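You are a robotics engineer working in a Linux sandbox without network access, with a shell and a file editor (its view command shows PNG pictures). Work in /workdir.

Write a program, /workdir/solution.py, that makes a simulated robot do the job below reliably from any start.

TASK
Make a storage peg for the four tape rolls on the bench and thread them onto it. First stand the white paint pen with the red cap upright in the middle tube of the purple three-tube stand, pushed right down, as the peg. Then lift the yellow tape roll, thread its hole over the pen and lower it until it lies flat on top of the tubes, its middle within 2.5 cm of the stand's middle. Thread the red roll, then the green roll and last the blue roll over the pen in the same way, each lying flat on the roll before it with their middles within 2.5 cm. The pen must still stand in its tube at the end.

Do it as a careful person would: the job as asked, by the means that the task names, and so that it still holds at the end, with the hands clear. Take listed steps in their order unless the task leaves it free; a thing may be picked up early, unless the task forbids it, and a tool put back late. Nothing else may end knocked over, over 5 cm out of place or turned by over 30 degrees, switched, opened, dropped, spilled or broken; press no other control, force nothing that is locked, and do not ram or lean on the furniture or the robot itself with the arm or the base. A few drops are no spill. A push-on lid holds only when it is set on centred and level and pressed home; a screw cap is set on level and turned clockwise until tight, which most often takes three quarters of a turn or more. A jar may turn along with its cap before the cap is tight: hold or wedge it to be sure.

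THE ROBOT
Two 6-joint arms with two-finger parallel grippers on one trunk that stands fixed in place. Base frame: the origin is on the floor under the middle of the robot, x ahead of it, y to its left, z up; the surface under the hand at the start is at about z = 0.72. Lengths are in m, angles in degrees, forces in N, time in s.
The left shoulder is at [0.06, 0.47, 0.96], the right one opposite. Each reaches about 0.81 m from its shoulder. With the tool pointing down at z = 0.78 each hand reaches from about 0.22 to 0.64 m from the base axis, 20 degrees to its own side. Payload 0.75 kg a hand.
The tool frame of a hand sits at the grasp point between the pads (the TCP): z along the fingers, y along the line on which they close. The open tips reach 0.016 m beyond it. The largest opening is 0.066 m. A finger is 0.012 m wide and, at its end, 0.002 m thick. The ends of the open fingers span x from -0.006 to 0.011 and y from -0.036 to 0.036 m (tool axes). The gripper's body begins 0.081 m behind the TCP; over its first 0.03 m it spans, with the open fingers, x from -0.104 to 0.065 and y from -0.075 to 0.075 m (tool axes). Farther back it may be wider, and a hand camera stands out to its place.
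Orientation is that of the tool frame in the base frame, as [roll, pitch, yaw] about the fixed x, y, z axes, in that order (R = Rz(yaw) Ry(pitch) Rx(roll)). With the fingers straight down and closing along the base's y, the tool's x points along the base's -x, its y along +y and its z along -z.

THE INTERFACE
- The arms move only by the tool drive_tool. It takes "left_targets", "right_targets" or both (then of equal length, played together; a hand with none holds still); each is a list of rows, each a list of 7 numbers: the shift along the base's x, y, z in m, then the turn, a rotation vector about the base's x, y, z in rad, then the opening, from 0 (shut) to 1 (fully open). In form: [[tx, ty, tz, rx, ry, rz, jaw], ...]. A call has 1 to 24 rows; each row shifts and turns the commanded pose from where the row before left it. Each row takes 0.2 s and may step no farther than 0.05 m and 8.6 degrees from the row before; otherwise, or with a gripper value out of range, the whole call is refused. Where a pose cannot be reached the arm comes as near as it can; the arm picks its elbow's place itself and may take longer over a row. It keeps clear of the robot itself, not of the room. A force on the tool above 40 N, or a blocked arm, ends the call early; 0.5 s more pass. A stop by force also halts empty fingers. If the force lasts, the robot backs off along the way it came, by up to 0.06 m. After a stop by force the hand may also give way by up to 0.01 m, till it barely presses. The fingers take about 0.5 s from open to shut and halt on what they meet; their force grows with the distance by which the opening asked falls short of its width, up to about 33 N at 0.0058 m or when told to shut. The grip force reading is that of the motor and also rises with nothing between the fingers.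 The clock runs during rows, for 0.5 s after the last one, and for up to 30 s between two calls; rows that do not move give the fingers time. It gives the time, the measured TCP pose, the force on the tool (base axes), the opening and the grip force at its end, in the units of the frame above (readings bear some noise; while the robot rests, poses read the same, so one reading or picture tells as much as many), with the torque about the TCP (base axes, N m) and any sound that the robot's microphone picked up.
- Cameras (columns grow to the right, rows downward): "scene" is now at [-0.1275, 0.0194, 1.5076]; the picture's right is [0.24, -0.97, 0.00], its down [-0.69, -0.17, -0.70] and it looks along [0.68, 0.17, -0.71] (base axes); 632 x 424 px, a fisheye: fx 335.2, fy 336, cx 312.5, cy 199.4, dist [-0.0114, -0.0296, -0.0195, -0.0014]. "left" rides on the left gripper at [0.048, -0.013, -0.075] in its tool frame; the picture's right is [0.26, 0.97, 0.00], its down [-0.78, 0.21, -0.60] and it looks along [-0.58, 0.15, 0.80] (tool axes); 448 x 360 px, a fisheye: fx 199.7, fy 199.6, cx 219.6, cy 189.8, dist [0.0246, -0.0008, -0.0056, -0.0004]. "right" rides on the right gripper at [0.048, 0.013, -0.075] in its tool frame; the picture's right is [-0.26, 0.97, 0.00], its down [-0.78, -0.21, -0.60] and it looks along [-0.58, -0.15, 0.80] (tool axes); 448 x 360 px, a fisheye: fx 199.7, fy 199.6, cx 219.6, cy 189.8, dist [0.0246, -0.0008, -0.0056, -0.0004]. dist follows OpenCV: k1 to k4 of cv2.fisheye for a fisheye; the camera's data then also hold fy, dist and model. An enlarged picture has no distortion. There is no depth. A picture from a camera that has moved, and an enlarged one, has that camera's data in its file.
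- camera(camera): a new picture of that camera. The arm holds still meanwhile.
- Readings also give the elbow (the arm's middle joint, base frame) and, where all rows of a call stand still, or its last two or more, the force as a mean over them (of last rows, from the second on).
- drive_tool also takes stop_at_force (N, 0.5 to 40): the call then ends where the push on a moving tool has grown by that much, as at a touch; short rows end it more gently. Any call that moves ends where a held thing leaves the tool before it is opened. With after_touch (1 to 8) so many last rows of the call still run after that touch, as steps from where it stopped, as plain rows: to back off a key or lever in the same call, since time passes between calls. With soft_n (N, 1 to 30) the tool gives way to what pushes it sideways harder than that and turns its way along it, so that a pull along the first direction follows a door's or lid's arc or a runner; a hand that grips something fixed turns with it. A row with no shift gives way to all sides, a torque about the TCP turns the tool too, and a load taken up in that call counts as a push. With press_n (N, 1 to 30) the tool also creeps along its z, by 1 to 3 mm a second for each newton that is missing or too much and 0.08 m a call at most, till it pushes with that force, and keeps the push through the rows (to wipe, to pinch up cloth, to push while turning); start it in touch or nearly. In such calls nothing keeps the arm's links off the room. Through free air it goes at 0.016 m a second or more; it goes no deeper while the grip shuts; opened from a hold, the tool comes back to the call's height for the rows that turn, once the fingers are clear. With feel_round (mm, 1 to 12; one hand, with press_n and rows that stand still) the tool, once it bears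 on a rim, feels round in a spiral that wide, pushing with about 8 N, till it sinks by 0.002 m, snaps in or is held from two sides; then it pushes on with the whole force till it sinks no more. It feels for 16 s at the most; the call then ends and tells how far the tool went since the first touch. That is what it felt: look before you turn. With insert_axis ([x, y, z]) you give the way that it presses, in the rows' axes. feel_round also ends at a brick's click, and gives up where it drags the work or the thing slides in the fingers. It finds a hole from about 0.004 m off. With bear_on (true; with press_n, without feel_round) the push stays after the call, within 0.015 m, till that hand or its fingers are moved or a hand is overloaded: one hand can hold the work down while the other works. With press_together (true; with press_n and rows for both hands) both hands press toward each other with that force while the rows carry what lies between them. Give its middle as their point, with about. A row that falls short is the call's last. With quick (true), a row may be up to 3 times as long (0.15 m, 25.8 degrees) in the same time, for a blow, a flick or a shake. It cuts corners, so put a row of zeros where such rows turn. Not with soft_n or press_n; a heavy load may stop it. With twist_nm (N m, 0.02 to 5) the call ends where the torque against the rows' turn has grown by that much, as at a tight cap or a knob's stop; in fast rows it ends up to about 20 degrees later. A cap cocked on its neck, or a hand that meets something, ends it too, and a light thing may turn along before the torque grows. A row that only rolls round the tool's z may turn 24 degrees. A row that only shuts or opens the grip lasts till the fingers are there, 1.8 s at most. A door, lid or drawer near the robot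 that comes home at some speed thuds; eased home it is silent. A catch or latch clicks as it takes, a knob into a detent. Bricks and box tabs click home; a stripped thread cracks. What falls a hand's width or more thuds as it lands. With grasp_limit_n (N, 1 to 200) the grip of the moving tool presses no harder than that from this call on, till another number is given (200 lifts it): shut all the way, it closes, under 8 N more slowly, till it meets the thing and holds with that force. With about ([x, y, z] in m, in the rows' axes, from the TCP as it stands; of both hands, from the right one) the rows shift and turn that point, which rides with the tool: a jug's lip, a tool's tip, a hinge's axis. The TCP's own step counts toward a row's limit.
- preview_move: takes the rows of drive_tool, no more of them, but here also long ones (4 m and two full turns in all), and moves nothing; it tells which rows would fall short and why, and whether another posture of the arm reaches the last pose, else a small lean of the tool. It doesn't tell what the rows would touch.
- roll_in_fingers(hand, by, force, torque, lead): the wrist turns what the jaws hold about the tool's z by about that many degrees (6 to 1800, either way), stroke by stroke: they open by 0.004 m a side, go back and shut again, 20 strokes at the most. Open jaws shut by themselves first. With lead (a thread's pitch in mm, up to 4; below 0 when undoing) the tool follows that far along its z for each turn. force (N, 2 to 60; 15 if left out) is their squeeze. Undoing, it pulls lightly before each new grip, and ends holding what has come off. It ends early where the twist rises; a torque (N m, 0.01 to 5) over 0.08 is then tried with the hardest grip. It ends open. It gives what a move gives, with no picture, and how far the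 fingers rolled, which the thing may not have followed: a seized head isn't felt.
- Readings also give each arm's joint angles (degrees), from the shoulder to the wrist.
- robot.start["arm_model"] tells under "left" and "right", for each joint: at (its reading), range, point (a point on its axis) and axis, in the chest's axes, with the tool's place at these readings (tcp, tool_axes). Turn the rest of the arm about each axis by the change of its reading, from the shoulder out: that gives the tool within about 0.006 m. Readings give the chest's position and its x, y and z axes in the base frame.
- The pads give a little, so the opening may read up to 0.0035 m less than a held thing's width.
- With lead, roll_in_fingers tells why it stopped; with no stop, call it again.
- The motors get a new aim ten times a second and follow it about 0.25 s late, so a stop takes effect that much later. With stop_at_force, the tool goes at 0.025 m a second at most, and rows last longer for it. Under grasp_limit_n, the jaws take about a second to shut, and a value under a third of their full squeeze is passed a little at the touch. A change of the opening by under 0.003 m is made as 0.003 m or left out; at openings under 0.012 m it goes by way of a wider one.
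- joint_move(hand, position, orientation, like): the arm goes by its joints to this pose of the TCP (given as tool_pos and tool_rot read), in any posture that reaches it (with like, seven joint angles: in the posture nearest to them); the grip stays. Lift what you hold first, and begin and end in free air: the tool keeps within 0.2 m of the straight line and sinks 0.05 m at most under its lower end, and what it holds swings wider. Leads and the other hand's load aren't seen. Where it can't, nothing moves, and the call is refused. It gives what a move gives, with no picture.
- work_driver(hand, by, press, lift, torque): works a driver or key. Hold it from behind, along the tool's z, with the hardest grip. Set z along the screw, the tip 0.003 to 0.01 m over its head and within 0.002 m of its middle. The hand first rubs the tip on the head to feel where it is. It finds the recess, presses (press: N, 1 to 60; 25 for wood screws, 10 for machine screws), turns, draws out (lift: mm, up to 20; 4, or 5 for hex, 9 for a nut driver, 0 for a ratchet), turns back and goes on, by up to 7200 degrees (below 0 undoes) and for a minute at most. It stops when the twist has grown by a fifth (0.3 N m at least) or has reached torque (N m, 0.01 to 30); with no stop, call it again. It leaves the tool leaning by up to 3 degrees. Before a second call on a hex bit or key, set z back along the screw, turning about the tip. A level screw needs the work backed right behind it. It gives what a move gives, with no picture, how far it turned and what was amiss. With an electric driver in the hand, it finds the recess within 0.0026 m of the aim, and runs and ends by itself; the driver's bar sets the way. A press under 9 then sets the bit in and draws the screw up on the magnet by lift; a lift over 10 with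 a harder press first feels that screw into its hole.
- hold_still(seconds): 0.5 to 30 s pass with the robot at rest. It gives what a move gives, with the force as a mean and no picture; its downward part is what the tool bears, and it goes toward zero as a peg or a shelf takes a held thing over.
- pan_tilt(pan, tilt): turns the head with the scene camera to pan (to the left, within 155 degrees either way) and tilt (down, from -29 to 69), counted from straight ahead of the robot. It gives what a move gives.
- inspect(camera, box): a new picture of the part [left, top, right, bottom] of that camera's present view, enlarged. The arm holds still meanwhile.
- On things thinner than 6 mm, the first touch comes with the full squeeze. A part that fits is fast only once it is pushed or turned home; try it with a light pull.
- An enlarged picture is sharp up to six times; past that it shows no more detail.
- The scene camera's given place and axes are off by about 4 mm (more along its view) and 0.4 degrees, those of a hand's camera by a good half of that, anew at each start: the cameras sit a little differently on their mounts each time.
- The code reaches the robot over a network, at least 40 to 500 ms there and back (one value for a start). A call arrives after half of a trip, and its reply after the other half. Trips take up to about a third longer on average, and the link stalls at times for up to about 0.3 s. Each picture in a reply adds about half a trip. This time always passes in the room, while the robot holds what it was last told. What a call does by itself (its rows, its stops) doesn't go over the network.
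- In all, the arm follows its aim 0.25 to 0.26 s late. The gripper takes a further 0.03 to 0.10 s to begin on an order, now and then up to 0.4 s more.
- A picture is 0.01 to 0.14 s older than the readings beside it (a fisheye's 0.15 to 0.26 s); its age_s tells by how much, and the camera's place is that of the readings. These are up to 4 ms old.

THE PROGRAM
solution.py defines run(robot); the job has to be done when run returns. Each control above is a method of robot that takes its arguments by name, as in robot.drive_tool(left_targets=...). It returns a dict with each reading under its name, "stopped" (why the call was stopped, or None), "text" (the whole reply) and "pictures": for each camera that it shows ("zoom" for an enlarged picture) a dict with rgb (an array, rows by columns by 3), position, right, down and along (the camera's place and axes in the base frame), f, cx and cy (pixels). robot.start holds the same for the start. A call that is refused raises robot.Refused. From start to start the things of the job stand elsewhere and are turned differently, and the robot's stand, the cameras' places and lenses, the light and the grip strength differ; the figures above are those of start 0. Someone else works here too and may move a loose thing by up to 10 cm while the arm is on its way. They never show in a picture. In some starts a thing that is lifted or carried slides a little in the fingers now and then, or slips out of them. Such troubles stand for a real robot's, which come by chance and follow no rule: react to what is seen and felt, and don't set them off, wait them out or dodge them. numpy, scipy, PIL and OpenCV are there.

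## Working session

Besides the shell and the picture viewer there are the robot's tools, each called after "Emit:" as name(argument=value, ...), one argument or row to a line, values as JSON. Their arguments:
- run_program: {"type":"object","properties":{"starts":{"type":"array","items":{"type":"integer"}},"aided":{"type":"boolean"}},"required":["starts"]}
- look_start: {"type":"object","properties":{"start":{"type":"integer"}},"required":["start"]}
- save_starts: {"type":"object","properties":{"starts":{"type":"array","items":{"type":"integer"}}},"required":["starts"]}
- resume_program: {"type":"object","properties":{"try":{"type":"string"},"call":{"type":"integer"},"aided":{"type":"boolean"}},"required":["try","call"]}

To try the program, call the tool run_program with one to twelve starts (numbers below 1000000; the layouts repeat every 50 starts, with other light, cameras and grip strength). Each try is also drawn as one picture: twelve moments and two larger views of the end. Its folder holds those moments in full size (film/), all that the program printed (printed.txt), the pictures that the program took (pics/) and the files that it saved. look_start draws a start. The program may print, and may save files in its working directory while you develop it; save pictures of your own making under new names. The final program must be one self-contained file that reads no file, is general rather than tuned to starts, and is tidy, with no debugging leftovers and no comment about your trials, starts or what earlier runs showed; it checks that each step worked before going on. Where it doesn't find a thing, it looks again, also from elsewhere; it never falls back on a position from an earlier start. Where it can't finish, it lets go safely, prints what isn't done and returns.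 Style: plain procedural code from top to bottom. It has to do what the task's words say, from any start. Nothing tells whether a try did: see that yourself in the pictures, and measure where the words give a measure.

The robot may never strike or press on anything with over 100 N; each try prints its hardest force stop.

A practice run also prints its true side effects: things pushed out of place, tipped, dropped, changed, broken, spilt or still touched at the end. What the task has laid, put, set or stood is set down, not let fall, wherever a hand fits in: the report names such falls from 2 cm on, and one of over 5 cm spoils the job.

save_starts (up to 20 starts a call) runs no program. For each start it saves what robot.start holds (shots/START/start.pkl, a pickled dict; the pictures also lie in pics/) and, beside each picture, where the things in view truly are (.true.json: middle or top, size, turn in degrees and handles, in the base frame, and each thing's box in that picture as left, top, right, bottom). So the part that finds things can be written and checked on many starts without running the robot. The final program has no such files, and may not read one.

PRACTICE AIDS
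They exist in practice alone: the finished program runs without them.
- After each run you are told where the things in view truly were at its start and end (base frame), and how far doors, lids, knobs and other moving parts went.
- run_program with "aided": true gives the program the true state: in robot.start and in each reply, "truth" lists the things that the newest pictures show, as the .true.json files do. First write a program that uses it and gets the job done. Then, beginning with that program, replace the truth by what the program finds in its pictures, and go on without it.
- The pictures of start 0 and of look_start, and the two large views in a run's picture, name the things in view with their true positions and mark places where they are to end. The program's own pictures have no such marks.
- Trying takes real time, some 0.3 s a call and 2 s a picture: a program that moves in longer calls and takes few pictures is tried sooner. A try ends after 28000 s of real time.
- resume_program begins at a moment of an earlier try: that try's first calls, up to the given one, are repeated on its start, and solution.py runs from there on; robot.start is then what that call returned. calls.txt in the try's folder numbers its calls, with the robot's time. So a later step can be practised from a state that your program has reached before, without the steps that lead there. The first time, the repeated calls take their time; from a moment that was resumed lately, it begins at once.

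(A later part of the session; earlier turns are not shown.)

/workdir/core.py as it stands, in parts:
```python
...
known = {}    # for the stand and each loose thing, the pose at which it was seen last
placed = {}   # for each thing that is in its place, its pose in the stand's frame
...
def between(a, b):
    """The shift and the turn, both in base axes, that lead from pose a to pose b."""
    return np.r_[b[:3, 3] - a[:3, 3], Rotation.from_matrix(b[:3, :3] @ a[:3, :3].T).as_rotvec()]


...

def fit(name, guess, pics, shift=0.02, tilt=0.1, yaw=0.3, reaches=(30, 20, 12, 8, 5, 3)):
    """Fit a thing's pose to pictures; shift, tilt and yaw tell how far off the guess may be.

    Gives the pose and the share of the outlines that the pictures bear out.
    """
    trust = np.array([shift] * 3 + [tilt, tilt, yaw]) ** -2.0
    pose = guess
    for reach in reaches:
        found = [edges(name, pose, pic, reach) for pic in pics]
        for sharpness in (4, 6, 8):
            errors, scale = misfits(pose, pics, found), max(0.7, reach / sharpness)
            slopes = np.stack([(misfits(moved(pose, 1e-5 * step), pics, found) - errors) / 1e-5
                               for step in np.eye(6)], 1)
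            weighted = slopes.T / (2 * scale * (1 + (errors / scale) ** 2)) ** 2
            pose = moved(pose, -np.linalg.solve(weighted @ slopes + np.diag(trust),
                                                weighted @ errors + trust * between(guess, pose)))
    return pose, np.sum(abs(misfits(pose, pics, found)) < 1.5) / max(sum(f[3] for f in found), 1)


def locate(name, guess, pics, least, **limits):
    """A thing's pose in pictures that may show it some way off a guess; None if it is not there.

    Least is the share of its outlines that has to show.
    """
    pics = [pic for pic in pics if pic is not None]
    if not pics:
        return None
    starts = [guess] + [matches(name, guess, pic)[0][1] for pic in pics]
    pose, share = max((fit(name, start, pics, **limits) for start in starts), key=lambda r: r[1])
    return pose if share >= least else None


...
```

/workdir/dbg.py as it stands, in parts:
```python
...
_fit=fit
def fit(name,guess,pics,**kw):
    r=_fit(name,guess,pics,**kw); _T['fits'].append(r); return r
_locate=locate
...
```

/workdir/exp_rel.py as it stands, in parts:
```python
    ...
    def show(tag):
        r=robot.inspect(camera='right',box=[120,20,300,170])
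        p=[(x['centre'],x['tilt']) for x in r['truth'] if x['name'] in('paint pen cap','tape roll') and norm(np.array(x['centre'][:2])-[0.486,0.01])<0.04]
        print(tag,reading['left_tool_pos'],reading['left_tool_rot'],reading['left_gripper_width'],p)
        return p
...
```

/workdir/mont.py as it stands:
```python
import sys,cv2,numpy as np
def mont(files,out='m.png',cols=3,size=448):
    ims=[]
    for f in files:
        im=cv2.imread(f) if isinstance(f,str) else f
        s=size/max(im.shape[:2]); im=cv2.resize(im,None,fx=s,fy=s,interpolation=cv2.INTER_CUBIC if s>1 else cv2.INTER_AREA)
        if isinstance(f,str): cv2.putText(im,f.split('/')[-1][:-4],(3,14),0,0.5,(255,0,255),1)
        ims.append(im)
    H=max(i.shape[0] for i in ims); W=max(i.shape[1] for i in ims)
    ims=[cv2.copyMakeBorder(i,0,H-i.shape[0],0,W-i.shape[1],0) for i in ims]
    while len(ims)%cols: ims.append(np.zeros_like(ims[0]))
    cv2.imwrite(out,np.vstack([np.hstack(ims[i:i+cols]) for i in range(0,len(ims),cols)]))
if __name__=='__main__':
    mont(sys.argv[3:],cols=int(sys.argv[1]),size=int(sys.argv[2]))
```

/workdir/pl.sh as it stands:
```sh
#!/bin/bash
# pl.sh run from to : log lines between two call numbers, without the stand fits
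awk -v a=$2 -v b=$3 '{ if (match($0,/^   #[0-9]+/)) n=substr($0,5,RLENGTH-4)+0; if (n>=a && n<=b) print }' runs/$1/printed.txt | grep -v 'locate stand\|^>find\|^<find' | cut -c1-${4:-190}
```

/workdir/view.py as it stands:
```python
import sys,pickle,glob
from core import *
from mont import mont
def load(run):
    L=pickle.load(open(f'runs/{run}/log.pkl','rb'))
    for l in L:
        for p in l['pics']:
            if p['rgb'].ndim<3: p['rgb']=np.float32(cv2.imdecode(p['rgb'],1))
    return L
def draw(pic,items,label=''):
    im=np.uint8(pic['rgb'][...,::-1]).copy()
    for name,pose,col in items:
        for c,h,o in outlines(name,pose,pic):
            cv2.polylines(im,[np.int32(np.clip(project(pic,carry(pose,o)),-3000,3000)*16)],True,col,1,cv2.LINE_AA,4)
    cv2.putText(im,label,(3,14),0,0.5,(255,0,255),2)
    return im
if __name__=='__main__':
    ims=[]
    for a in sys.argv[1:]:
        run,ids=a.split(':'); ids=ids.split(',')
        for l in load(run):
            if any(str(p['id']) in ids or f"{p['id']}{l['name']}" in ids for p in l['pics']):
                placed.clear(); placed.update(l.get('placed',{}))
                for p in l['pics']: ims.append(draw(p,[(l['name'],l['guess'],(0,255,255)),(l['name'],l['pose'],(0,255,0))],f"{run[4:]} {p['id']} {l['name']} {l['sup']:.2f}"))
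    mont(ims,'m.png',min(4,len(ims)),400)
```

```bash
cd /workdir && cat > t29.py <<'EOF'
from view import *
import core,sys
from multiprocessing import Pool
def job(run):
    out=[]
    try: L=load(run)
    except Exception as e: return out
    for l in L:
        placed.clear(); placed.update(l['placed']); known['stand']=l['stand']
        p,s=fit(l['name'],l['guess'],l['pics'],reaches=(8,5,3),**l['kw'])
        out.append((run,l['pics'][0]['id'],l['name'],l['sup'],s,between(l['pose'],p)*[1000,1000,1000,57.3,57.3,57.3],l['least'],l['kw']))
    return out
if __name__=='__main__':
    runs=sorted(d[5:] for r in sys.argv[1:] for d in glob.glob(f'runs/{r}_start*'))
    R=sum(Pool(2).map(job,runs),[])
    np.set_printoptions(precision=1,suppress=True,linewidth=200)
    print(len(R),'fine wins',sum(r[4]>r[3] for r in R),'rejected before',sum(r[3]<r[6] for r in R))
    for r in R:
        held=r[2]=='pen' and r[7].get('tilt')==0.2
        if r[4]>r[3] and ((norm(r[5][:3])>1.0 and not held) or r[3]<r[6]): print(r[0],r[1],r[2],f'{r[3]:.2f}->{r[4]:.2f} least {r[6]}',r[5],r[7])
EOF
time OMP_NUM_THREADS=1 OPENBLAS_NUM_THREADS=1 python3 t29.py 036 037 038 040 041 042
```

```text
5733 fine wins 660 rejected before 75
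036_start50 9 pen 0.94->0.99 least 0.45 [-3.1  0.  -0.7  0.2  3.2  0.1] {'shift': 0.01, 'tilt': 0.1}
036_start56 11 pen 0.13->0.17 least 0.45 [ 1.8  1.7 -1.9  2.4  0.5  2.3] {'shift': 0.01, 'tilt': 0.1}
036_start56 125 stand 0.08->0.09 least 0.45 [-51.5  23.9 -36.3   0.1  -0.   -3.9] {'shift': 0.01, 'tilt': 0.01}
036_start66 14 pen 0.19->0.23 least 0.45 [-2.5 -4.   0.1  0.3 -1.2  1. ] {'shift': 0.01, 'tilt': 0.1}
036_start66 27 pen 0.84->0.86 least 0.45 [-1.2 -0.1 -1.3  1.  -0.2 -0. ] {}
036_start88 39 stand 1.00->1.00 least 0.45 [ 0.7  0.3 -1.   0.3  0.   0.2] {'shift': 0.01, 'tilt': 0.01}
036_start89 264 blue 0.04->0.04 least 0.45 [-6.4  1.3 -4.8  0.1 -0.5 -3.7] {'shift': 0.01, 'tilt': 0.1}
037_start52 9 pen 0.94->0.99 least 0.45 [-3.1  0.1 -0.5  0.5  3.   0.3] {'shift': 0.01, 'tilt': 0.1}
037_start53 9 pen 0.92->0.99 least 0.45 [-2.8  0.  -0.9  0.6  3.2  0.1] {'shift': 0.01, 'tilt': 0.1}
037_start54 9 pen 0.93->0.98 least 0.45 [-2.5  0.  -1.5  0.4  3.2  0.1] {'shift': 0.01, 'tilt': 0.1}
037_start56 9 pen 0.13->0.15 least 0.45 [ 0.7  0.4  0.4 -0.7  0.1 -1.2] {'shift': 0.01, 'tilt': 0.1}
037_start81 9 pen 0.94->0.98 least 0.45 [-2.7 -0.  -1.1  0.5  3.1 -0.1] {'shift': 0.01, 'tilt': 0.1}
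037_start81 14 pen 0.93->0.96 least 0.45 [ 0.  -0.2 -1.3  0.3  0.7 -0.1] {}
038_start58 9 pen 0.94->0.99 least 0.45 [-3.2  0.  -1.   0.6  3.6  0.1] {'shift': 0.01, 'tilt': 0.1}
038_start64 9 pen 0.93->0.99 least 0.45 [-2.6  0.1 -1.5  1.1  3.3  0.1] {'shift': 0.01, 'tilt': 0.1}
038_start65 9 pen 0.94->0.99 least 0.45 [-1.2  0.4 -3.4  0.5  2.9  0.3] {'shift': 0.01, 'tilt': 0.1}
038_start67 9 pen 0.92->0.99 least 0.45 [-3.4 -0.1  0.3  0.3  2.8 -0.1] {'shift': 0.01, 'tilt': 0.1}
038_start68 14 pen 0.91->0.96 least 0.45 [-0.   0.3 -1.9  2.8  1.2  0.2] {}
040_start100 9 pen 0.92->0.98 least 0.45 [-4.3 -0.1  1.4  0.2  3.2  0. ] {'shift': 0.01, 'tilt': 0.1}
040_start113 14 pen 0.93->0.94 least 0.45 [ 0.1 -0.3 -1.8  0.2  1.1 -0.1] {}
040_start116 13 pen 0.14->0.17 least 0.45 [ 0.4 -3.8 -0.2 -1.6  0.   3.5] {'shift': 0.01, 'tilt': 0.1}
040_start116 24 pen 0.85->0.90 least 0.45 [-1.7 -0.2 -2.5  0.  -0.4  0. ] {}
040_start123 9 pen 0.94->0.98 least 0.45 [-3.   0.1 -0.9  0.2  3.2  0.3] {'shift': 0.01, 'tilt': 0.1}
042_start106 9 pen 0.13->0.14 least 0.45 [-0.6  6.4  3.   0.9 -0.3  1.1] {'shift': 0.01, 'tilt': 0.1}
042_start126 11 pen 0.11->0.16 least 0.45 [ 0.3  1.6  0.5 -0.2  0.1  1.5] {'shift': 0.01, 'tilt': 0.1}
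042_start127 9 pen 0.92->0.99 least 0.45 [-2.   0.2 -2.1  0.5  3.1  0.3] {'shift': 0.01, 'tilt': 0.1}
042_start128 9 pen 0.92->0.99 least 0.45 [-2.5  0.1 -1.3  0.6  3.1  0.1] {'shift': 0.01, 'tilt': 0.1}
042_start130 9 pen 0.93->0.93 least 0.45 [ 1.2  0.1 -0.1 -0.3 -1.2 -0.1] {'shift': 0.01, 'tilt': 0.1}
042_start133 9 pen 0.96->0.98 least 0.45 [-1.5  0.3 -3.   0.5  3.1  0.3] {'shift': 0.01, 'tilt': 0.1}
042_start137 9 pen 0.92->0.99 least 0.45 [-3.1 -0.   0.3  0.4  2.5  0.1] {'shift': 0.01, 'tilt': 0.1}
042_start138 21 pen 0.70->0.77 least 0.45 [-0.9 -0.2  0.8  0.6 -1.6 -0.3] {}
real	1m21.710s
user	2m20.621s
sys	0m19.053s
```

```bash
cd /workdir && python3 - <<'EOF'
s=open('core.py').read()
s=s.replace('''def fit(name, guess, pics, shift=0.02, tilt=0.1, yaw=0.3, reaches=(30, 20, 12, 8, 5, 3)):
    """Fit a thing's pose to pictures; shift, tilt and yaw tell how far off the guess may be.

    Gives the pose and the share of the outlines that the pictures bear out.
    """''','''def fit(name, guess, pics, reaches, shift=0.02, tilt=0.1, yaw=0.3):
    """Fit a thing's pose to pictures; shift, tilt and yaw tell how far off the guess may be.

    Gives the pose and the share of the outlines that the pictures bear out.
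    """''')
s=s.replace('''    Least is the share of its outlines that has to show.
    """''','''    Least is the share of its outlines that has to show. One fit keeps close to the guess, since
    a wide one can be led astray by something of the same colour behind the thing.
    """''')
s=s.replace('''    pose, share = max((fit(name, start, pics, **limits) for start in starts), key=lambda r: r[1])
''','''    fits = [fit(name, start, pics, (30, 20, 12, 8, 5, 3), **limits) for start in starts]
    fits.append(fit(name, guess, pics, (8, 5, 3), **limits))
    pose, share = max(fits, key=lambda result: result[1])
''')
open('core.py','w').write(s)
d=open('dbg.py').read()
d=d.replace('''def fit(name,guess,pics,**kw):
    r=_fit(name,guess,pics,**kw)''','''def fit(name,guess,pics,reaches,**kw):
    r=_fit(name,guess,pics,reaches,**kw)''')
open('dbg.py','w').write(d)
EOF
diff core_v10.py core.py; cat t20.py; python3 t20.py 038 | cut -c1-220; python3 t20.py 042 | cut -c1-220
```

```text
465c465
< def fit(name, guess, pics, shift=0.02, tilt=0.1, yaw=0.3, reaches=(30, 20, 12, 8, 5, 3)):
---
> def fit(name, guess, pics, reaches, shift=0.02, tilt=0.1, yaw=0.3):
487c487,488
<     Least is the share of its outlines that has to show.
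---
>     Least is the share of its outlines that has to show. One fit keeps close to the guess, since
>     a wide one can be led astray by something of the same colour behind the thing.
493c494,496
<     pose, share = max((fit(name, start, pics, **limits) for start in starts), key=lambda r: r[1])
---
>     fits = [fit(name, start, pics, (30, 20, 12, 8, 5, 3), **limits) for start in starts]
>     fits.append(fit(name, guess, pics, (8, 5, 3), **limits))
>     pose, share = max(fits, key=lambda result: result[1])
import glob,pickle,numpy as np,sys
for d in sorted(sum([glob.glob(f'runs/{r}_start*') for r in sys.argv[1:]],[])):
    try: log=pickle.load(open(d+'/log.pkl','rb'))
    except Exception: continue
    out=[]; last=None
    for l in log:
        p=[x for x in (l['truth'] or []) if x['name']=='paint pen' and abs(x['centre'][1])<0.4]
        if p and 'pen' in l.get('placed',{}):
            s=(len(l['placed']),p[0]['tilt'])
            if s!=last and (s[1]>0 or (last and last[1]>0)): out.append(f"{s[0]}:{s[1]}@{l['pics'][0]['id']}")
            last=s
    print(d[5:],' '.join(out))
038_start55 
038_start57 
038_start58 
038_start62 3:9@158 4:9@162
038_start64 
038_start65 
038_start67 
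038_start68 
038_start69 
038_start74 
042_start106 
042_start126 
042_start127 
042_start128 
042_start129 
042_start130 
042_start132 
042_start133 
042_start135 
042_start137 
042_start138 
042_start166 1:1@126 1:0@129 1:9@136 2:9@140 2:7@174 3:7@178 4:7@229
```

```bash
cd /workdir && ./pl.sh 042_start166 108 142 200; echo; ./pl.sh 038_start62 136 163 200
```

```text
   #108 t132.1 l n5 p[0.3437, 0.2385, 0.7453] q[17, 34, 0, 131, 93, 43, -161] F[-7.0, 2.9, 8.3] w0.0334 press
   #109 t133.7 l n5 p[0.3443, 0.2386, 0.7409] q[17, 35, 0, 131, 94, 43, -162] F[-9.5, 9.2, 19.8] w0.034 press
   #110 t135.3 l n5 p[0.3442, 0.2386, 0.7409] q[17, 35, 0, 131, 94, 43, -162] F[-6.2, 6.4, 12.5] w0.0339 press
   #111 t136.1 l n1 p[0.3426, 0.239, 0.7408] q[17, 35, 0, 131, 94, 43, -161] F[9.9, -1.5, -8.6] w0.0338
   #112 t137.2 l n2 p[0.341, 0.2389, 0.7408] q[17, 35, 0, 131, 94, 43, -161] F[6.6, 0.1, -1.5] w0.0114
<pick_up True
>bring ['yellow', 'left'] call 112
   #113 t142.8 l n24 p[0.4419, 0.0712, 0.9211] q[36, 26, 0, 90, 45, 44, -76] F[-6.5, 5.4, 1.6] w0.0067
   #114 t144.1 l n4 p[0.4453, -0.0328, 0.9171] q[45, 38, 0, 70, 38, 40, -58] F[-12.0, 12.7, 0.1] w0.0067
>lower ['yellow', 'left'] call 114
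   #115 t147.3 r n13 p[0.396, -0.1568, 0.9534] q[29, 8, 0, 114, 57, 42, -89] F[-9.5, -7.2, -0.1] w0.066
MEASURE [116, 117] yellow sup 0.88 off [  1.2 -12.  131.5] ax [ 1.6 20.9] dguess [ -1.6 -12.9   3.1] tilt 21 ERR [ 1.2 -0.   0.5]
   #118 t149.3 l n4 p[0.4461, -0.0214, 0.9129] q[49, 44, 0, 52, 9, 62, -36] F[-15.4, 18.9, -2.9] w0.0066
   #119 t150.1 l n1 p[0.4446, -0.0229, 0.9125] q[50, 45, 0, 52, 8, 62, -36] F[12.4, -12.7, -2.4] w0.0066
MEASURE [120, 121] yellow sup 0.79 off [ -1.    2.2 120.1] ax [-0.4  0.1] dguess [-1.  -1.3  0.8] tilt 1 ERR [1.  0.2 0.1]
   #122 t154.5 l n16 p[0.442, -0.021, 0.7996] q[50, 52, 0, 60, 11, 48, -39] F[-14.0, 15.1, 2.8] w0.0065
   #123 t155.5 l n2 p[0.4542, -0.0232, 0.8057] q[49, 53, 0, 57, 11, 48, -39] F[-13.5, 15.2, 3.4] w0.0065
   #124 t156.3 l n1 p[0.4527, -0.022, 0.8027] q[49, 53, 0, 58, 10, 48, -39] F[2.2, -1.4, 4.1] w0.0065
   #125 t157.1 l n1 p[0.4503, -0.0223, 0.8013] q[49, 53, 0, 58, 10, 49, -39] F[4.4, -4.0, -3.9] w0.0065
MEASURE [126, 127] yellow sup 0.71 off [4.2 3.1 8.4] ax [-0.9 -0.2] dguess [-0.2  0.3 -0.9] tilt 2 ERR [ 0.2  0.1 -0.6]
   #128 t158.4 l n1 p[0.4505, -0.0256, 0.7973] q[49, 54, 0, 57, 12, 49, -40] F[-14.4, 15.4, 3.1] w0.0065
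MEASURE [129, 130] yellow sup 0.51 off [ 6.8 -1.2  5.4] ax [-1.2  1. ] dguess [ 2.5 -0.9  0.7] tilt 1 ERR [ 1.8 -0.2  1.4]
<lower True
   #131 t160.0 l n2 p[0.4514, -0.0262, 0.7966] q[49, 54, 0, 56, 12, 49, -40] F[-13.8, 14.2, 2.3] w0.0105
   #132 t161.0 l n2 p[0.4516, -0.0262, 0.7967] q[49, 54, 0, 56, 12, 49, -39] F[-10.3, 10.9, 2.7] w0.0135
   #133 t162.8 l n2 p[0.4516, -0.0262, 0.7967] q[49, 54, 0, 56, 12, 49, -39] F[3.2, -4.0, 1.1] w0.0175
   #134 t165.0 l n8 p[0.4506, -0.0235, 0.8529] q[49, 49, 0, 55, 11, 55, -38] F[-0.8, 0.0, -7.9] w0.0175
<bring True
   #135 t169.2 l n18 p[0.3311, 0.476, 1.0004] q[-3, -22, 0, 124, 3, 67, -19] F[10.9, -1.5, 1.8] w0.0175
>check ['yellow', 'right'] call 135
   #138 t172.9 r n13 p[0.3279, -0.4793, 0.9827] q[-4, -21, 0, 127, 4, 65, -21] F[12.4, -0.5, 0.5] w0.066
MEASURE [136, 137] yellow sup 0.91 off [ 5.6 -1.6 -0.2] ax [0.5 0.4] dguess [ 5.6 -1.6 -0.2] tilt 0 ERR [ 0.6 -0.6 -0.2]
MEASURE [136, 137] cap sup 1.00 off [0.3 2.3 0.3] ax [ 0.5 -8.2] dguess [ 1.3 -0.8  1.3] TRUE [ 0. -6. 62.] tilt 9 ERR [ 1.3 -8.2 52.1]
<check [np.True_, True]
<put_in_place None
>put_in_place ['red'] call 138
 [142] locate red sup 1.00 [ 298.4 -151.9  728.6] ax[ 0.5  0.1 57.3] d[-0.4 -1.3 -1.4 -0.1  0.5 -1.6]
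GRIP red right z [0.71, 0.0, -0.71] x [-0.71, 0.0, -0.71] heading 90 cost 3.8
>pick_up ['red', 'right', np.int64(90)] call 142

   #136 t169.4 l n4 p[0.5193, 0.4071, 0.7517] q[-9, 41, 0, 108, 76, 44, -132] F[-12.4, -1.8, 6.9] w0.0341
   #137 t170.9 l n5 p[0.5191, 0.406, 0.7389] q[-9, 43, 0, 107, 78, 44, -134] F[-12.9, 0.6, 9.2] w0.0338 press
   #138 t172.5 l n5 p[0.5198, 0.406, 0.7389] q[-9, 43, 0, 107, 78, 44, -134] F[-14.3, 0.0, 13.2] w0.0346 press
   #139 t173.3 l n1 p[0.5196, 0.4059, 0.7391] q[-9, 43, 0, 107, 78, 44, -134] F[12.9, 3.1, -9.1] w0.0343
   #140 t174.5 l n2 p[0.5188, 0.4059, 0.7392] q[-9, 43, 0, 107, 78, 44, -134] F[12.1, 2.9, -0.7] w0.0106
<pick_up True
>bring ['green', 'left'] call 140
   #141 t180.1 l n24 p[0.5773, 0.2437, 0.9237] q[13, 29, 0, 83, 42, 48, -73] F[-15.4, 5.0, 0.0] w0.0089
   #142 t182.2 l n8 p[0.5508, 0.0333, 0.9163] q[36, 42, 0, 64, 32, 39, -48] F[-18.4, 13.9, 0.2] w0.0089
>lower ['green', 'left'] call 142
   #143 t185.2 r n11 p[0.482, -0.0973, 0.9443] q[33, 23, 0, 92, 46, 37, -68] F[-12.5, -8.8, 1.1] w0.066
MEASURE [144, 145] green sup 0.80 off [-2.5 -1.2 86.2] ax [-1.5  4.8] dguess [-6.4 -2.9 -4.3] tilt 5 ERR [-0.5 -0.2  0.2]
   #146 t188.4 l n11 p[0.5551, 0.0364, 0.8412] q[36, 50, 0, 62, 29, 37, -48] F[-19.4, 13.6, 3.2] w0.0089
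   #147 t189.2 l n1 p[0.5582, 0.0348, 0.8419] q[36, 50, 0, 61, 28, 37, -48] F[-20.7, 15.8, 1.3] w0.0089
MEASURE [148, 149] green sup 0.79 off [ 4.4  2.6 11.2] ax [-0.2 -0. ] dguess [ 1.9  0.4 -1. ] tilt 1 ERR [0.4 0.6 0.2]
   #150 t190.7 l n2 p[0.5584, 0.0326, 0.8369] q[36, 51, 0, 60, 28, 37, -47] F[-10.3, 9.1, 4.1] w0.0089
   #151 t191.4 l n1 p[0.5558, 0.0335, 0.8324] q[36, 51, 0, 61, 30, 37, -49] F[2.7, -3.6, 3.9] w0.0089
MEASURE [152, 153] green sup 0.57 off [3.3 0.5 2.8] ax [0.1 0.1] dguess [ 1.2 -1.   1. ] tilt 0 ERR [ 2.3 -1.5  1.8]
<lower True
   #154 t192.9 l n2 p[0.5542, 0.035, 0.83] q[36, 51, 0, 61, 30, 38, -49] F[-10.6, 5.2, 3.6] w0.0127
   #155 t194.1 l n2 p[0.5544, 0.0355, 0.8296] q[36, 51, 0, 61, 30, 38, -48] F[-4.8, 3.6, 2.7] w0.0168
   #156 t196.3 l n8 p[0.5519, 0.0422, 0.8828] q[36, 46, 0, 61, 27, 43, -45] F[7.9, -7.2, -6.7] w0.0168
<bring True
   #157 t199.9 l n15 p[0.3358, 0.4774, 0.9999] q[-4, -22, 0, 124, 3, 66, -20] F[12.3, -0.8, 2.5] w0.0168
>check ['green', 'right'] call 157
   #160 t203.1 r n11 p[0.33, -0.4774, 0.9858] q[-4, -21, 0, 126, 4, 65, -21] F[11.8, -0.1, 1.1] w0.066
MEASURE [158, 159] green sup 0.94 off [0.4 2.1 0.2] ax [0.3 0. ] dguess [0.4 2.1 0.2] tilt 0 ERR [0.4 0.1 0.2]
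MEASURE [158, 159] cap sup 0.93 off [1.6 0.7 0.8] ax [-7.7 -4.3] dguess [-1.2  0.1  1.5] TRUE [-5. -4. 62.] tilt 9 ERR [-8.9 -3.8 52.4]
<check [np.True_, True]
<put_in_place None
>put_in_place ['blue'] call 160
 [164] locate blue sup 1.00 [ 498.8 -309.1  717.5] ax[ 0.1 -0.2 57.3] d[ 4.5 -3.9 -8.5  0.2  0.1 -5. ]
GRIP blue right z [0.71, 0.0, -0.71] x [-0.71, 0.0, -0.71] heading 60 cost 2.3
>pick_up ['blue', 'right', np.int64(60)] call 164
```

```bash
cd /workdir && cp core.py core_v11.py && cat core.py dbg.py > solution.py && python3 -c "import ast;ast.parse(open('solution.py').read())" && awk 'length>100' core.py | wc -l
```

```text
0
```

Emit:
run_program(
  starts=[137,187,154,160,167,176,183,188],
  aided=true,
)

```text
start 137: the program ran to its end; ended at 308 s after 216 calls; force stops 0; side effects: none; picture: runs/043_start137/film.png
truly, at the start (base frame, m): paint pen middle [0.359, 0.03, 0.728], turned -90.0 degrees; paint pen stand middle well top [0.498, -0.011, 0.728], turned 90.0 degrees; tape roll middle [0.396, 0.223, 0.73], turned -160.0 degrees; assembly bench top [0.71, 0.0, 0.72], turned 0.0 degrees; tape roll middle [0.362, -0.137, 0.73], turned 175.0 degrees; tape roll middle [0.509, 0.406, 0.73], turned -162.0 degrees; masking tape middle [0.508, -0.264, 0.726], turned 180.0 degrees; paint pen stand middle [0.498, -0.011, 0.744], turned 90.0 degrees; paint pen cap middle [0.305, 0.03, 0.728], turned -90.0 degrees; ball bearing middle [0.605, -0.135, 0.723], turned -92.0 degrees; badge back middle [0.612, -0.25, 0.723], turned -88.0 degrees; idler wheel middle [0.612, -0.05, 0.729], turned -88.0 degrees; printed mount middle [0.61, 0.165, 0.729], turned -88.0 degrees; ball bearing middle [0.645, -0.15, 0.723], turned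 -88.0 degrees; badge front middle [0.612, -0.335, 0.723], turned -88.0 degrees; paint pot cap middle [0.675, 0.275, 0.772], turned -92.0 degrees
truly, at the end (base frame, m): paint pen middle [0.501, -0.011, 0.789], turned 2.0 degrees; paint pen stand middle well top [0.499, -0.012, 0.728], turned 90.0 degrees; tape roll middle [0.503, -0.011, 0.778], turned 82.0 degrees; assembly bench top [0.71, 0.0, 0.72], turned 0.0 degrees; tape roll middle [0.504, -0.014, 0.798], turned -107.0 degrees; tape roll middle [0.504, -0.01, 0.818], turned 172.0 degrees; masking tape middle [0.499, -0.012, 0.834], turned 178.0 degrees; game turret middle [0.54, 0.65, 0.748], turned -95.0 degrees; game turret middle [0.48, 0.71, 0.748], turned -88.0 degrees; sponge middle [0.44, -0.73, 0.736]; brass eyelet middle [0.6, -0.515, 0.722], turned -88.0 degrees; printed vase middle [0.652, 0.53, 0.765], turned 0.0 degrees; printed vase middle [0.651, 0.421, 0.765], turned 20.0 degrees; brass eyelet middle [0.625, -0.495, 0.722], turned -95.0 degrees; leather key tag middle [0.63, -0.43, 0.722], turned -88.0 degrees; paint pen middle [0.54, -0.711, 0.728], turned 0.0 degrees
truly, parts that move: insert press power switch turns from 0 (shut) to 24 (open) degrees: -0 at the start, -0 to -0 on the way, -0 at the end; arbor press ram slides from 0 (shut) to 50 (open) mm: -0 at the start, -0 to -0 on the way, -0 at the end
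 #212 t300.4 r n8 p[0.5237, -0.0388, 0.8943] q[37, 39, 0, 74, 34, 33, -51] F[12.0, 9.6, -7.0] w0.0171
<bring True
   #213 t304.1 r n15 p[0.3339, -0.4752, 0.9981] q[-3, -22, 0, 125, 3, 67, -20] F[13.6, -0.2, 2.1] w0.0171
>check ['blue', 'left'] call 213
 [214] locate stand sup 0.94 [499.3  -2.8 717.6] ax[-0.8 -0.2 57.3] d[-0.1  0.   0.2  0.  -0.   0. ]
 [215] locate stand sup 0.95 [487.5  -5.7 709.1] ax[ 0.1 -2.3 57.3] d[-0.1  0.1 -0.  -0.1  0.  -0.1]
   #216 t307.8 l n10 p[0.3297, 0.4799, 0.9883] q[-4, -21, 0, 126, 3, 66, -21] F[13.0, -0.1, 0.3] w0.0661
MEASURE [214, 215] blue sup 0.89 off [ 0.4 -0.   0.3] ax [ 0.2 -0.2] dguess [ 0.4 -0.   0.3] tilt 0 ERR [ 0.4 -0.   0.3]
MEASURE [214, 215] cap sup 1.00 off [ 2.2  1.5 -0.3] ax [-1.  -0.6] dguess [ 0.4  0.2 -0.4] TRUE [ 2.  1. 61.] tilt 0 ERR [-1.7 -0.6 53.7]
<check [np.True_, True]
<put_in_place None
The pen stands in the middle tube with the four rolls round it.
............................................................................................................................................................................................................................................................................................................
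............................................................................................................................................................................................................................................................................................................
............................................................................................................................................................................................................................................................................................................
............................................................................................................................................................................................................................................................................................................
............................................................................................................................................................................................................................................................................................................
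EVENTS ['pen', 'yellow', 'red', 'green', 'blue'] [] real 770 cpu 19

start 187: the program ran to its end; ended at 355 s after 209 calls; force stops 0; side effects: none; picture: runs/043_start187/film.png
truly, at the start (base frame, m): paint pen middle [0.359, 0.03, 0.728], turned -90.0 degrees; paint pen stand middle well top [0.498, -0.011, 0.728], turned 90.0 degrees; tape roll middle [0.396, 0.223, 0.73], turned -160.0 degrees; assembly bench top [0.71, 0.0, 0.72], turned 0.0 degrees; tape roll middle [0.362, -0.137, 0.73], turned 175.0 degrees; tape roll middle [0.509, 0.406, 0.73], turned -162.0 degrees; masking tape middle [0.508, -0.264, 0.726], turned 180.0 degrees; paint pen stand middle [0.498, -0.011, 0.744], turned 90.0 degrees; paint pen cap middle [0.305, 0.03, 0.728], turned -90.0 degrees; ball bearing middle [0.605, -0.135, 0.723], turned -92.0 degrees; idler wheel middle [0.612, -0.05, 0.729], turned -88.0 degrees; badge back middle [0.612, -0.25, 0.723], turned -88.0 degrees; ball bearing middle [0.645, -0.15, 0.723], turned -88.0 degrees; ball bearing middle [0.68, -0.13, 0.723], turned -95.0 degrees; badge front middle [0.612, -0.335, 0.723], turned -88.0 degrees; badge back middle [0.68, -0.24, 0.723], turned -95.0 degrees
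truly, at the end (base frame, m): paint pen middle [0.499, -0.009, 0.789], turned 8.0 degrees; paint pen stand middle well top [0.498, -0.011, 0.728], turned 90.0 degrees; tape roll middle [0.499, -0.006, 0.778], turned 85.0 degrees; assembly bench top [0.71, 0.0, 0.72], turned 0.0 degrees; tape roll middle [0.501, -0.014, 0.798], turned -115.0 degrees; tape roll middle [0.5, -0.008, 0.818], turned 172.0 degrees; masking tape middle [0.497, -0.01, 0.834], turned -177.0 degrees; game turret middle [0.54, 0.65, 0.748], turned -95.0 degrees; game turret middle [0.48, 0.71, 0.748], turned -88.0 degrees; sponge middle [0.44, -0.73, 0.736]; brass eyelet middle [0.6, -0.515, 0.722], turned -88.0 degrees; printed vase middle [0.652, 0.53, 0.765], turned 0.0 degrees; printed vase middle [0.651, 0.421, 0.765], turned 20.0 degrees; brass eyelet middle [0.625, -0.495, 0.722], turned -95.0 degrees; paint pen middle [0.54, -0.711, 0.728], turned 0.0 degrees; leather key tag middle [0.63, -0.43, 0.722], turned -88.0 degrees
truly, parts that move: insert press power switch turns from 0 (shut) to 24 (open) degrees: -0 at the start, -0 to -0 on the way, -0 at the end; arbor press ram slides from 0 (shut) to 50 (open) mm: -0 at the start, -0 to -0 on the way, -0 at the end
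.5265, -0.0256, 0.8466] q[37, 45, 0, 72, 42, 31, -64] F[-1.9, -1.6, 0.7] w0.0168
   #205 t345.7 r n8 p[0.5231, -0.0339, 0.8936] q[37, 40, 0, 72, 38, 36, -59] F[15.7, 12.1, -5.7] w0.0168
<bring True
   #206 t349.6 r n15 p[0.3362, -0.4788, 0.9979] q[-4, -21, 0, 124, 3, 67, -21] F[13.1, -0.5, 2.4] w0.0168
>check ['blue', 'left'] call 206
 [207] locate stand sup 0.97 [487.8  -6.4 722. ] ax[-0.6 -0.  57.3] d[ 0.1  0.  -0.1  0.  -0.   0. ]
 [208] locate stand sup 0.96 [490.3  -5.  710.3] ax[-0.4 -2.3 57.3] d[ 0.2 -0.1 -0.  -0.   0.  -0. ]
   #209 t354.5 l n10 p[0.326, 0.4791, 0.9829] q[-4, -21, 0, 127, 4, 65, -21] F[13.5, 1.3, 0.3] w0.066
MEASURE [207, 208] blue sup 0.90 off [0.1 0.7 0.3] ax [ 0.6 -0.1] dguess [0.1 0.7 0.3]
MEASURE [207, 208] cap sup 1.00 off [ 0.8  1.8 -0.2] ax [-0.6 -0.3] dguess [ 0.2 -0.1 -0.5]
<check [np.True_, True]
<put_in_place None
The pen stands in the middle tube with the four rolls round it.
............................................................................................................................................................................................................................................................................................................
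............................................................................................................................................................................................................................................................................................................
............................................................................................................................................................................................................................................................................................................
............................................................................................................................................................................................................................................................................................................
............................................................................................................................................................................................................................................................................................................
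EVENTS ['pen', 'yellow', 'red', 'green', 'blue'] [] real 860 cpu 17

start 154: the program ran to its end; ended at 354 s after 241 calls; force stops 0; side effects: none; picture: runs/043_start154/film.png
truly, at the start (base frame, m): paint pen middle [0.309, 0.03, 0.728], turned -90.0 degrees; paint pen stand middle well top [0.436, -0.009, 0.728], turned 90.0 degrees; tape roll middle [0.348, 0.226, 0.73], turned -74.0 degrees; assembly bench top [0.66, 0.0, 0.72], turned 0.0 degrees; tape roll middle [0.35, -0.15, 0.73], turned 0.0 degrees; tape roll middle [0.449, 0.387, 0.73], turned -178.0 degrees; masking tape middle [0.45, -0.2, 0.726], turned 0.0 degrees; paint pen stand middle [0.436, -0.009, 0.744], turned 90.0 degrees; ball bearing middle [0.555, -0.135, 0.723], turned -92.0 degrees; idler wheel middle [0.562, -0.05, 0.729], turned -88.0 degrees; paint pen cap middle [0.255, 0.03, 0.728], turned -90.0 degrees; ball bearing middle [0.595, -0.15, 0.723], turned -88.0 degrees; printed mount middle [0.56, 0.165, 0.729], turned -88.0 degrees; paint pot cap middle [0.625, 0.275, 0.772], turned -92.0 degrees; badge back middle [0.562, -0.25, 0.723], turned -88.0 degrees; ball bearing middle [0.63, -0.13, 0.723], turned -95.0 degrees
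truly, at the end (base frame, m): paint pen middle [0.435, -0.011, 0.789], turned 4.0 degrees; paint pen stand middle well top [0.436, -0.009, 0.728], turned 90.0 degrees; tape roll middle [0.44, -0.008, 0.778], turned -42.0 degrees; assembly bench top [0.66, 0.0, 0.72], turned 0.0 degrees; tape roll middle [0.441, -0.013, 0.798], turned 63.0 degrees; tape roll middle [0.438, -0.01, 0.818], turned 160.0 degrees; masking tape middle [0.436, -0.01, 0.834], turned 103.0 degrees; game turret middle [0.49, 0.65, 0.748], turned -95.0 degrees; game turret middle [0.43, 0.71, 0.748], turned -88.0 degrees; printed vase middle [0.602, 0.53, 0.765], turned 0.0 degrees; printed vase middle [0.601, 0.421, 0.765], turned 20.0 degrees; sponge middle [0.39, -0.73, 0.736]; leather key tag middle [0.58, -0.43, 0.722], turned -88.0 degrees; paint pen middle [0.49, -0.711, 0.728], turned 0.0 degrees; badge front middle [0.562, -0.335, 0.723], turned -88.0 degrees; test cube middle [0.58, -0.62, 0.73], turned -88.0 degrees
truly, parts that move: bench scale tare button slides from 0 (shut) to 3 (open) mm: -0 at the start, -0 to -0 on the way, -0 at the end
8] w0.0175
<bring True
   #238 t350.1 r n13 p[0.332, -0.4769, 0.9957] q[-3, -22, 0, 125, 3, 66, -20] F[11.9, -0.4, 1.5] w0.0175
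>check ['blue', 'left'] call 238
 [239] locate stand sup 0.96 [433.3 -17.  715.7] ax[-0.6  0.1 57.3] d[ 0.1 -0.  -0.1 -0.  -0.   0. ]
 [240] locate stand sup 0.99 [441.5  -6.5 720.7] ax[-2.8 -0.6 57.2] d[-0.1  0.   0.5 -0.   0.  -0. ]
   #241 t354.0 l n12 p[0.3313, 0.479, 0.9848] q[-4, -21, 0, 126, 3, 65, -21] F[13.3, -0.7, 1.8] w0.0658
MEASURE [239, 240] blue sup 0.90 off [ 0.7 -1.2  0.2] ax [0.7 0.1] dguess [ 0.7 -1.2  0.2] tilt 0 ERR [ 0.7 -0.2  0.2]
MEASURE [239, 240] cap sup 0.99 off [-1.2 -1.5 -0.2] ax [-0.4 -0.1] dguess [-0.4  0.1 -0.4] TRUE [-1. -2. 61.] tilt 0 ERR [-1.   0.4 53.8]
<check [np.True_, True]
<put_in_place None
The pen stands in the middle tube with the four rolls round it.
............................................................................................................................................................................................................................................................................................................
............................................................................................................................................................................................................................................................................................................
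............................................................................................................................................................................................................................................................................................................
............................................................................................................................................................................................................................................................................................................
............................................................................................................................................................................................................................................................................................................
EVENTS ['pen', 'yellow', 'red', 'green', 'blue'] ['pick_up(yellow)#65', 'TEXT#123', 'STOP#123', 'bring(red)#123', 'rej-red#126', 'check(red)#128'] real 851 cpu 19

start 160: the program ran to its end; ended at 325 s after 228 calls; force stops 0; side effects: none; picture: runs/043_start160/film.png
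truly, at the start (base frame, m): paint pen middle [0.359, 0.03, 0.728], turned -90.0 degrees; paint pen stand middle well top [0.521, -0.036, 0.728], turned 90.0 degrees; tape roll middle [0.362, 0.247, 0.73], turned 92.0 degrees; assembly bench top [0.71, 0.0, 0.72], turned 0.0 degrees; tape roll middle [0.4, -0.15, 0.73], turned 0.0 degrees; tape roll middle [0.542, 0.274, 0.73], turned 171.0 degrees; masking tape middle [0.505, -0.281, 0.726], turned 87.0 degrees; paint pen stand middle [0.521, -0.036, 0.744], turned 90.0 degrees; paint pen cap middle [0.305, 0.03, 0.728], turned -90.0 degrees; ball bearing middle [0.605, -0.135, 0.723], turned -92.0 degrees; idler wheel middle [0.612, -0.05, 0.729], turned -88.0 degrees; badge back middle [0.612, -0.25, 0.723], turned -88.0 degrees; ball bearing middle [0.645, -0.15, 0.723], turned -88.0 degrees; ball bearing middle [0.68, -0.13, 0.723], turned -95.0 degrees; printed mount middle [0.61, 0.165, 0.729], turned -88.0 degrees; badge front middle [0.612, -0.335, 0.723], turned -88.0 degrees
truly, at the end (base frame, m): paint pen middle [0.517, -0.035, 0.789], turned 22.0 degrees; paint pen stand middle well top [0.519, -0.036, 0.728], turned 90.0 degrees; tape roll middle [0.523, -0.034, 0.778], turned -17.0 degrees; assembly bench top [0.71, 0.0, 0.72], turned 0.0 degrees; tape roll middle [0.52, -0.04, 0.798], turned 93.0 degrees; tape roll middle [0.519, -0.033, 0.818], turned 175.0 degrees; masking tape middle [0.516, -0.036, 0.834], turned 89.0 degrees; game turret middle [0.54, 0.65, 0.748], turned -95.0 degrees; game turret middle [0.48, 0.71, 0.748], turned -88.0 degrees; sponge middle [0.44, -0.73, 0.736]; brass eyelet middle [0.6, -0.515, 0.722], turned -88.0 degrees; printed vase middle [0.652, 0.53,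 0.765], turned 0.0 degrees; printed vase middle [0.651, 0.421, 0.765], turned 20.0 degrees; brass eyelet middle [0.625, -0.495, 0.722], turned -95.0 degrees; leather key tag middle [0.63, -0.43, 0.722], turned -88.0 degrees; paint pen middle [0.54, -0.711, 0.728], turned 0.0 degrees
truly, parts that move: insert press power switch turns from 0 (shut) to 24 (open) degrees: -0 at the start, -0 to -0 on the way, -0 at the end; arbor press ram slides from 0 (shut) to 50 (open) mm: -0 at the start, -0 to -0 on the way, -0 at the end; bench scale tare button slides from 0 (shut) to 3 (open) mm: -0 at the start, -0 to -0 on the way, -0 at the end
 p[0.541, -0.0538, 0.8972] q[35, 39, 0, 73, 34, 34, -54] F[14.8, 11.0, -6.3] w0.0167
<bring True
   #225 t321.0 r n14 p[0.3331, -0.4773, 0.9984] q[-4, -22, 0, 125, 3, 66, -20] F[10.6, -1.5, 2.1] w0.0167
>check ['blue', 'left'] call 225
 [226] locate stand sup 0.99 [522.2 -35.  717.8] ax[-0.3  0.  57.3] d[-0.1  0.  -0.1  0.  -0.   0.1]
 [227] locate stand sup 0.95 [518.2 -37.7 722.6] ax[ 0.3 -0.2 57.3] d[ 0.  -0.   0.1 -0.   0.  -0. ]
   #228 t324.8 l n11 p[0.3319, 0.4782, 0.9906] q[-4, -21, 0, 125, 4, 66, -21] F[11.7, 0.3, 2.7] w0.066
MEASURE [226, 227] blue sup 0.96 off [-2.7 -0.2 -0. ] ax [ 0.3 -0.1] dguess [-2.7 -0.2 -0. ] tilt 0 ERR [ 0.3 -0.2 -0. ]
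MEASURE [226, 227] cap sup 1.00 off [-2.4  1.  -0.8] ax [-0.6 -0.2] dguess [ 1.2 -0.1  0.3] TRUE [-2.  1. 61.] tilt 0 ERR [-1.6 -0.4 53.2]
<check [np.True_, True]
<put_in_place None
The pen stands in the middle tube with the four rolls round it.
............................................................................................................................................................................................................................................................................................................
............................................................................................................................................................................................................................................................................................................
............................................................................................................................................................................................................................................................................................................
............................................................................................................................................................................................................................................................................................................
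............................................................................................................................................................................................................................................................................................................
EVENTS ['pen', 'yellow', 'red', 'green', 'blue'] ['pick_up(blue)#187'] real 822 cpu 18

start 167: the program ran to its end; ended at 347 s after 206 calls; force stops 0; side effects: none; picture: runs/043_start167/film.png
truly, at the start (base frame, m): paint pen middle [0.359, -0.02, 0.728], turned -90.0 degrees; paint pen stand middle well top [0.488, -0.046, 0.728], turned 90.0 degrees; tape roll middle [0.476, 0.132, 0.73], turned 116.0 degrees; assembly bench top [0.71, -0.05, 0.72], turned 0.0 degrees; tape roll middle [0.399, -0.184, 0.73], turned -176.0 degrees; tape roll middle [0.524, 0.276, 0.73], turned 87.0 degrees; masking tape middle [0.493, -0.322, 0.726], turned 93.0 degrees; paint pen stand middle [0.488, -0.046, 0.744], turned 90.0 degrees; paint pen cap middle [0.305, -0.02, 0.728], turned -90.0 degrees; ball bearing middle [0.605, -0.185, 0.723], turned -92.0 degrees; idler wheel middle [0.612, -0.1, 0.729], turned -88.0 degrees; badge back middle [0.612, -0.3, 0.723], turned -88.0 degrees; ball bearing middle [0.645, -0.2, 0.723], turned -88.0 degrees; ball bearing middle [0.68, -0.18, 0.723], turned -95.0 degrees; badge front middle [0.612, -0.385, 0.723], turned -88.0 degrees; idler wheel middle [0.68, -0.08, 0.729], turned -95.0 degrees
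truly, at the end (base frame, m): paint pen middle [0.487, -0.046, 0.789], turned 169.0 degrees; paint pen stand middle well top [0.488, -0.046, 0.728], turned 90.0 degrees; tape roll middle [0.492, -0.046, 0.778], turned 42.0 degrees; assembly bench top [0.71, -0.05, 0.72], turned 0.0 degrees; tape roll middle [0.491, -0.046, 0.798], turned -82.0 degrees; tape roll middle [0.486, -0.044, 0.818], turned 82.0 degrees; masking tape middle [0.485, -0.046, 0.834], turned 100.0 degrees; game turret middle [0.48, 0.66, 0.748], turned -88.0 degrees; game turret middle [0.54, 0.6, 0.748], turned -95.0 degrees; printed vase middle [0.652, 0.48, 0.765], turned 0.0 degrees; brass eyelet middle [0.6, -0.565, 0.722], turned -88.0 degrees; badge front middle [0.612, -0.385, 0.723], turned -88.0 degrees; leather key tag middle [0.63, -0.48, 0.722], turned -88.0 degrees; brass eyelet middle [0.625, -0.545, 0.722], turned -95.0 degrees; printed vase middle [0.651, 0.371, 0.765], turned 20.0 degrees; toy rocket middle [0.63, 0.62, 0.757], turned -95.0 degrees
truly, parts that move: insert press power switch turns from 0 (shut) to 24 (open) degrees: -0 at the start, -0 to -0 on the way, -0 at the end; arbor press ram slides from 0 (shut) to 50 (open) mm: -0 at the start, -0 to -0 on the way, -0 at the end
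.5158, -0.0653, 0.8947] q[33, 37, 0, 78, 47, 40, -73] F[4.8, 4.3, -7.7] w0.0174
<bring True
   #203 t342.4 r n14 p[0.3361, -0.4749, 1.0022] q[-3, -22, 0, 124, 2, 67, -20] F[11.9, 0.2, 2.0] w0.0174
>check ['blue', 'left'] call 203
 [204] locate stand sup 0.98 [482.9 -42.7 717.7] ax[-0.2  0.3 57.3] d[ 0. -0. -0. -0. -0. -0.]
 [205] locate stand sup 0.98 [478.9 -45.7 714.1] ax[ 0.8 -1.5 57.3] d[-0.   0.   0.   0.  -0.1  0. ]
   #206 t346.9 l n11 p[0.3291, 0.4764, 0.9865] q[-4, -21, 0, 126, 4, 66, -21] F[12.7, -0.7, 2.1] w0.0659
MEASURE [204, 205] blue sup 0.95 off [-2.5 -0.2  0.1] ax [0.7 0.2] dguess [-2.5 -0.2  0.1] tilt 0 ERR [ 0.5 -0.2  0.1]
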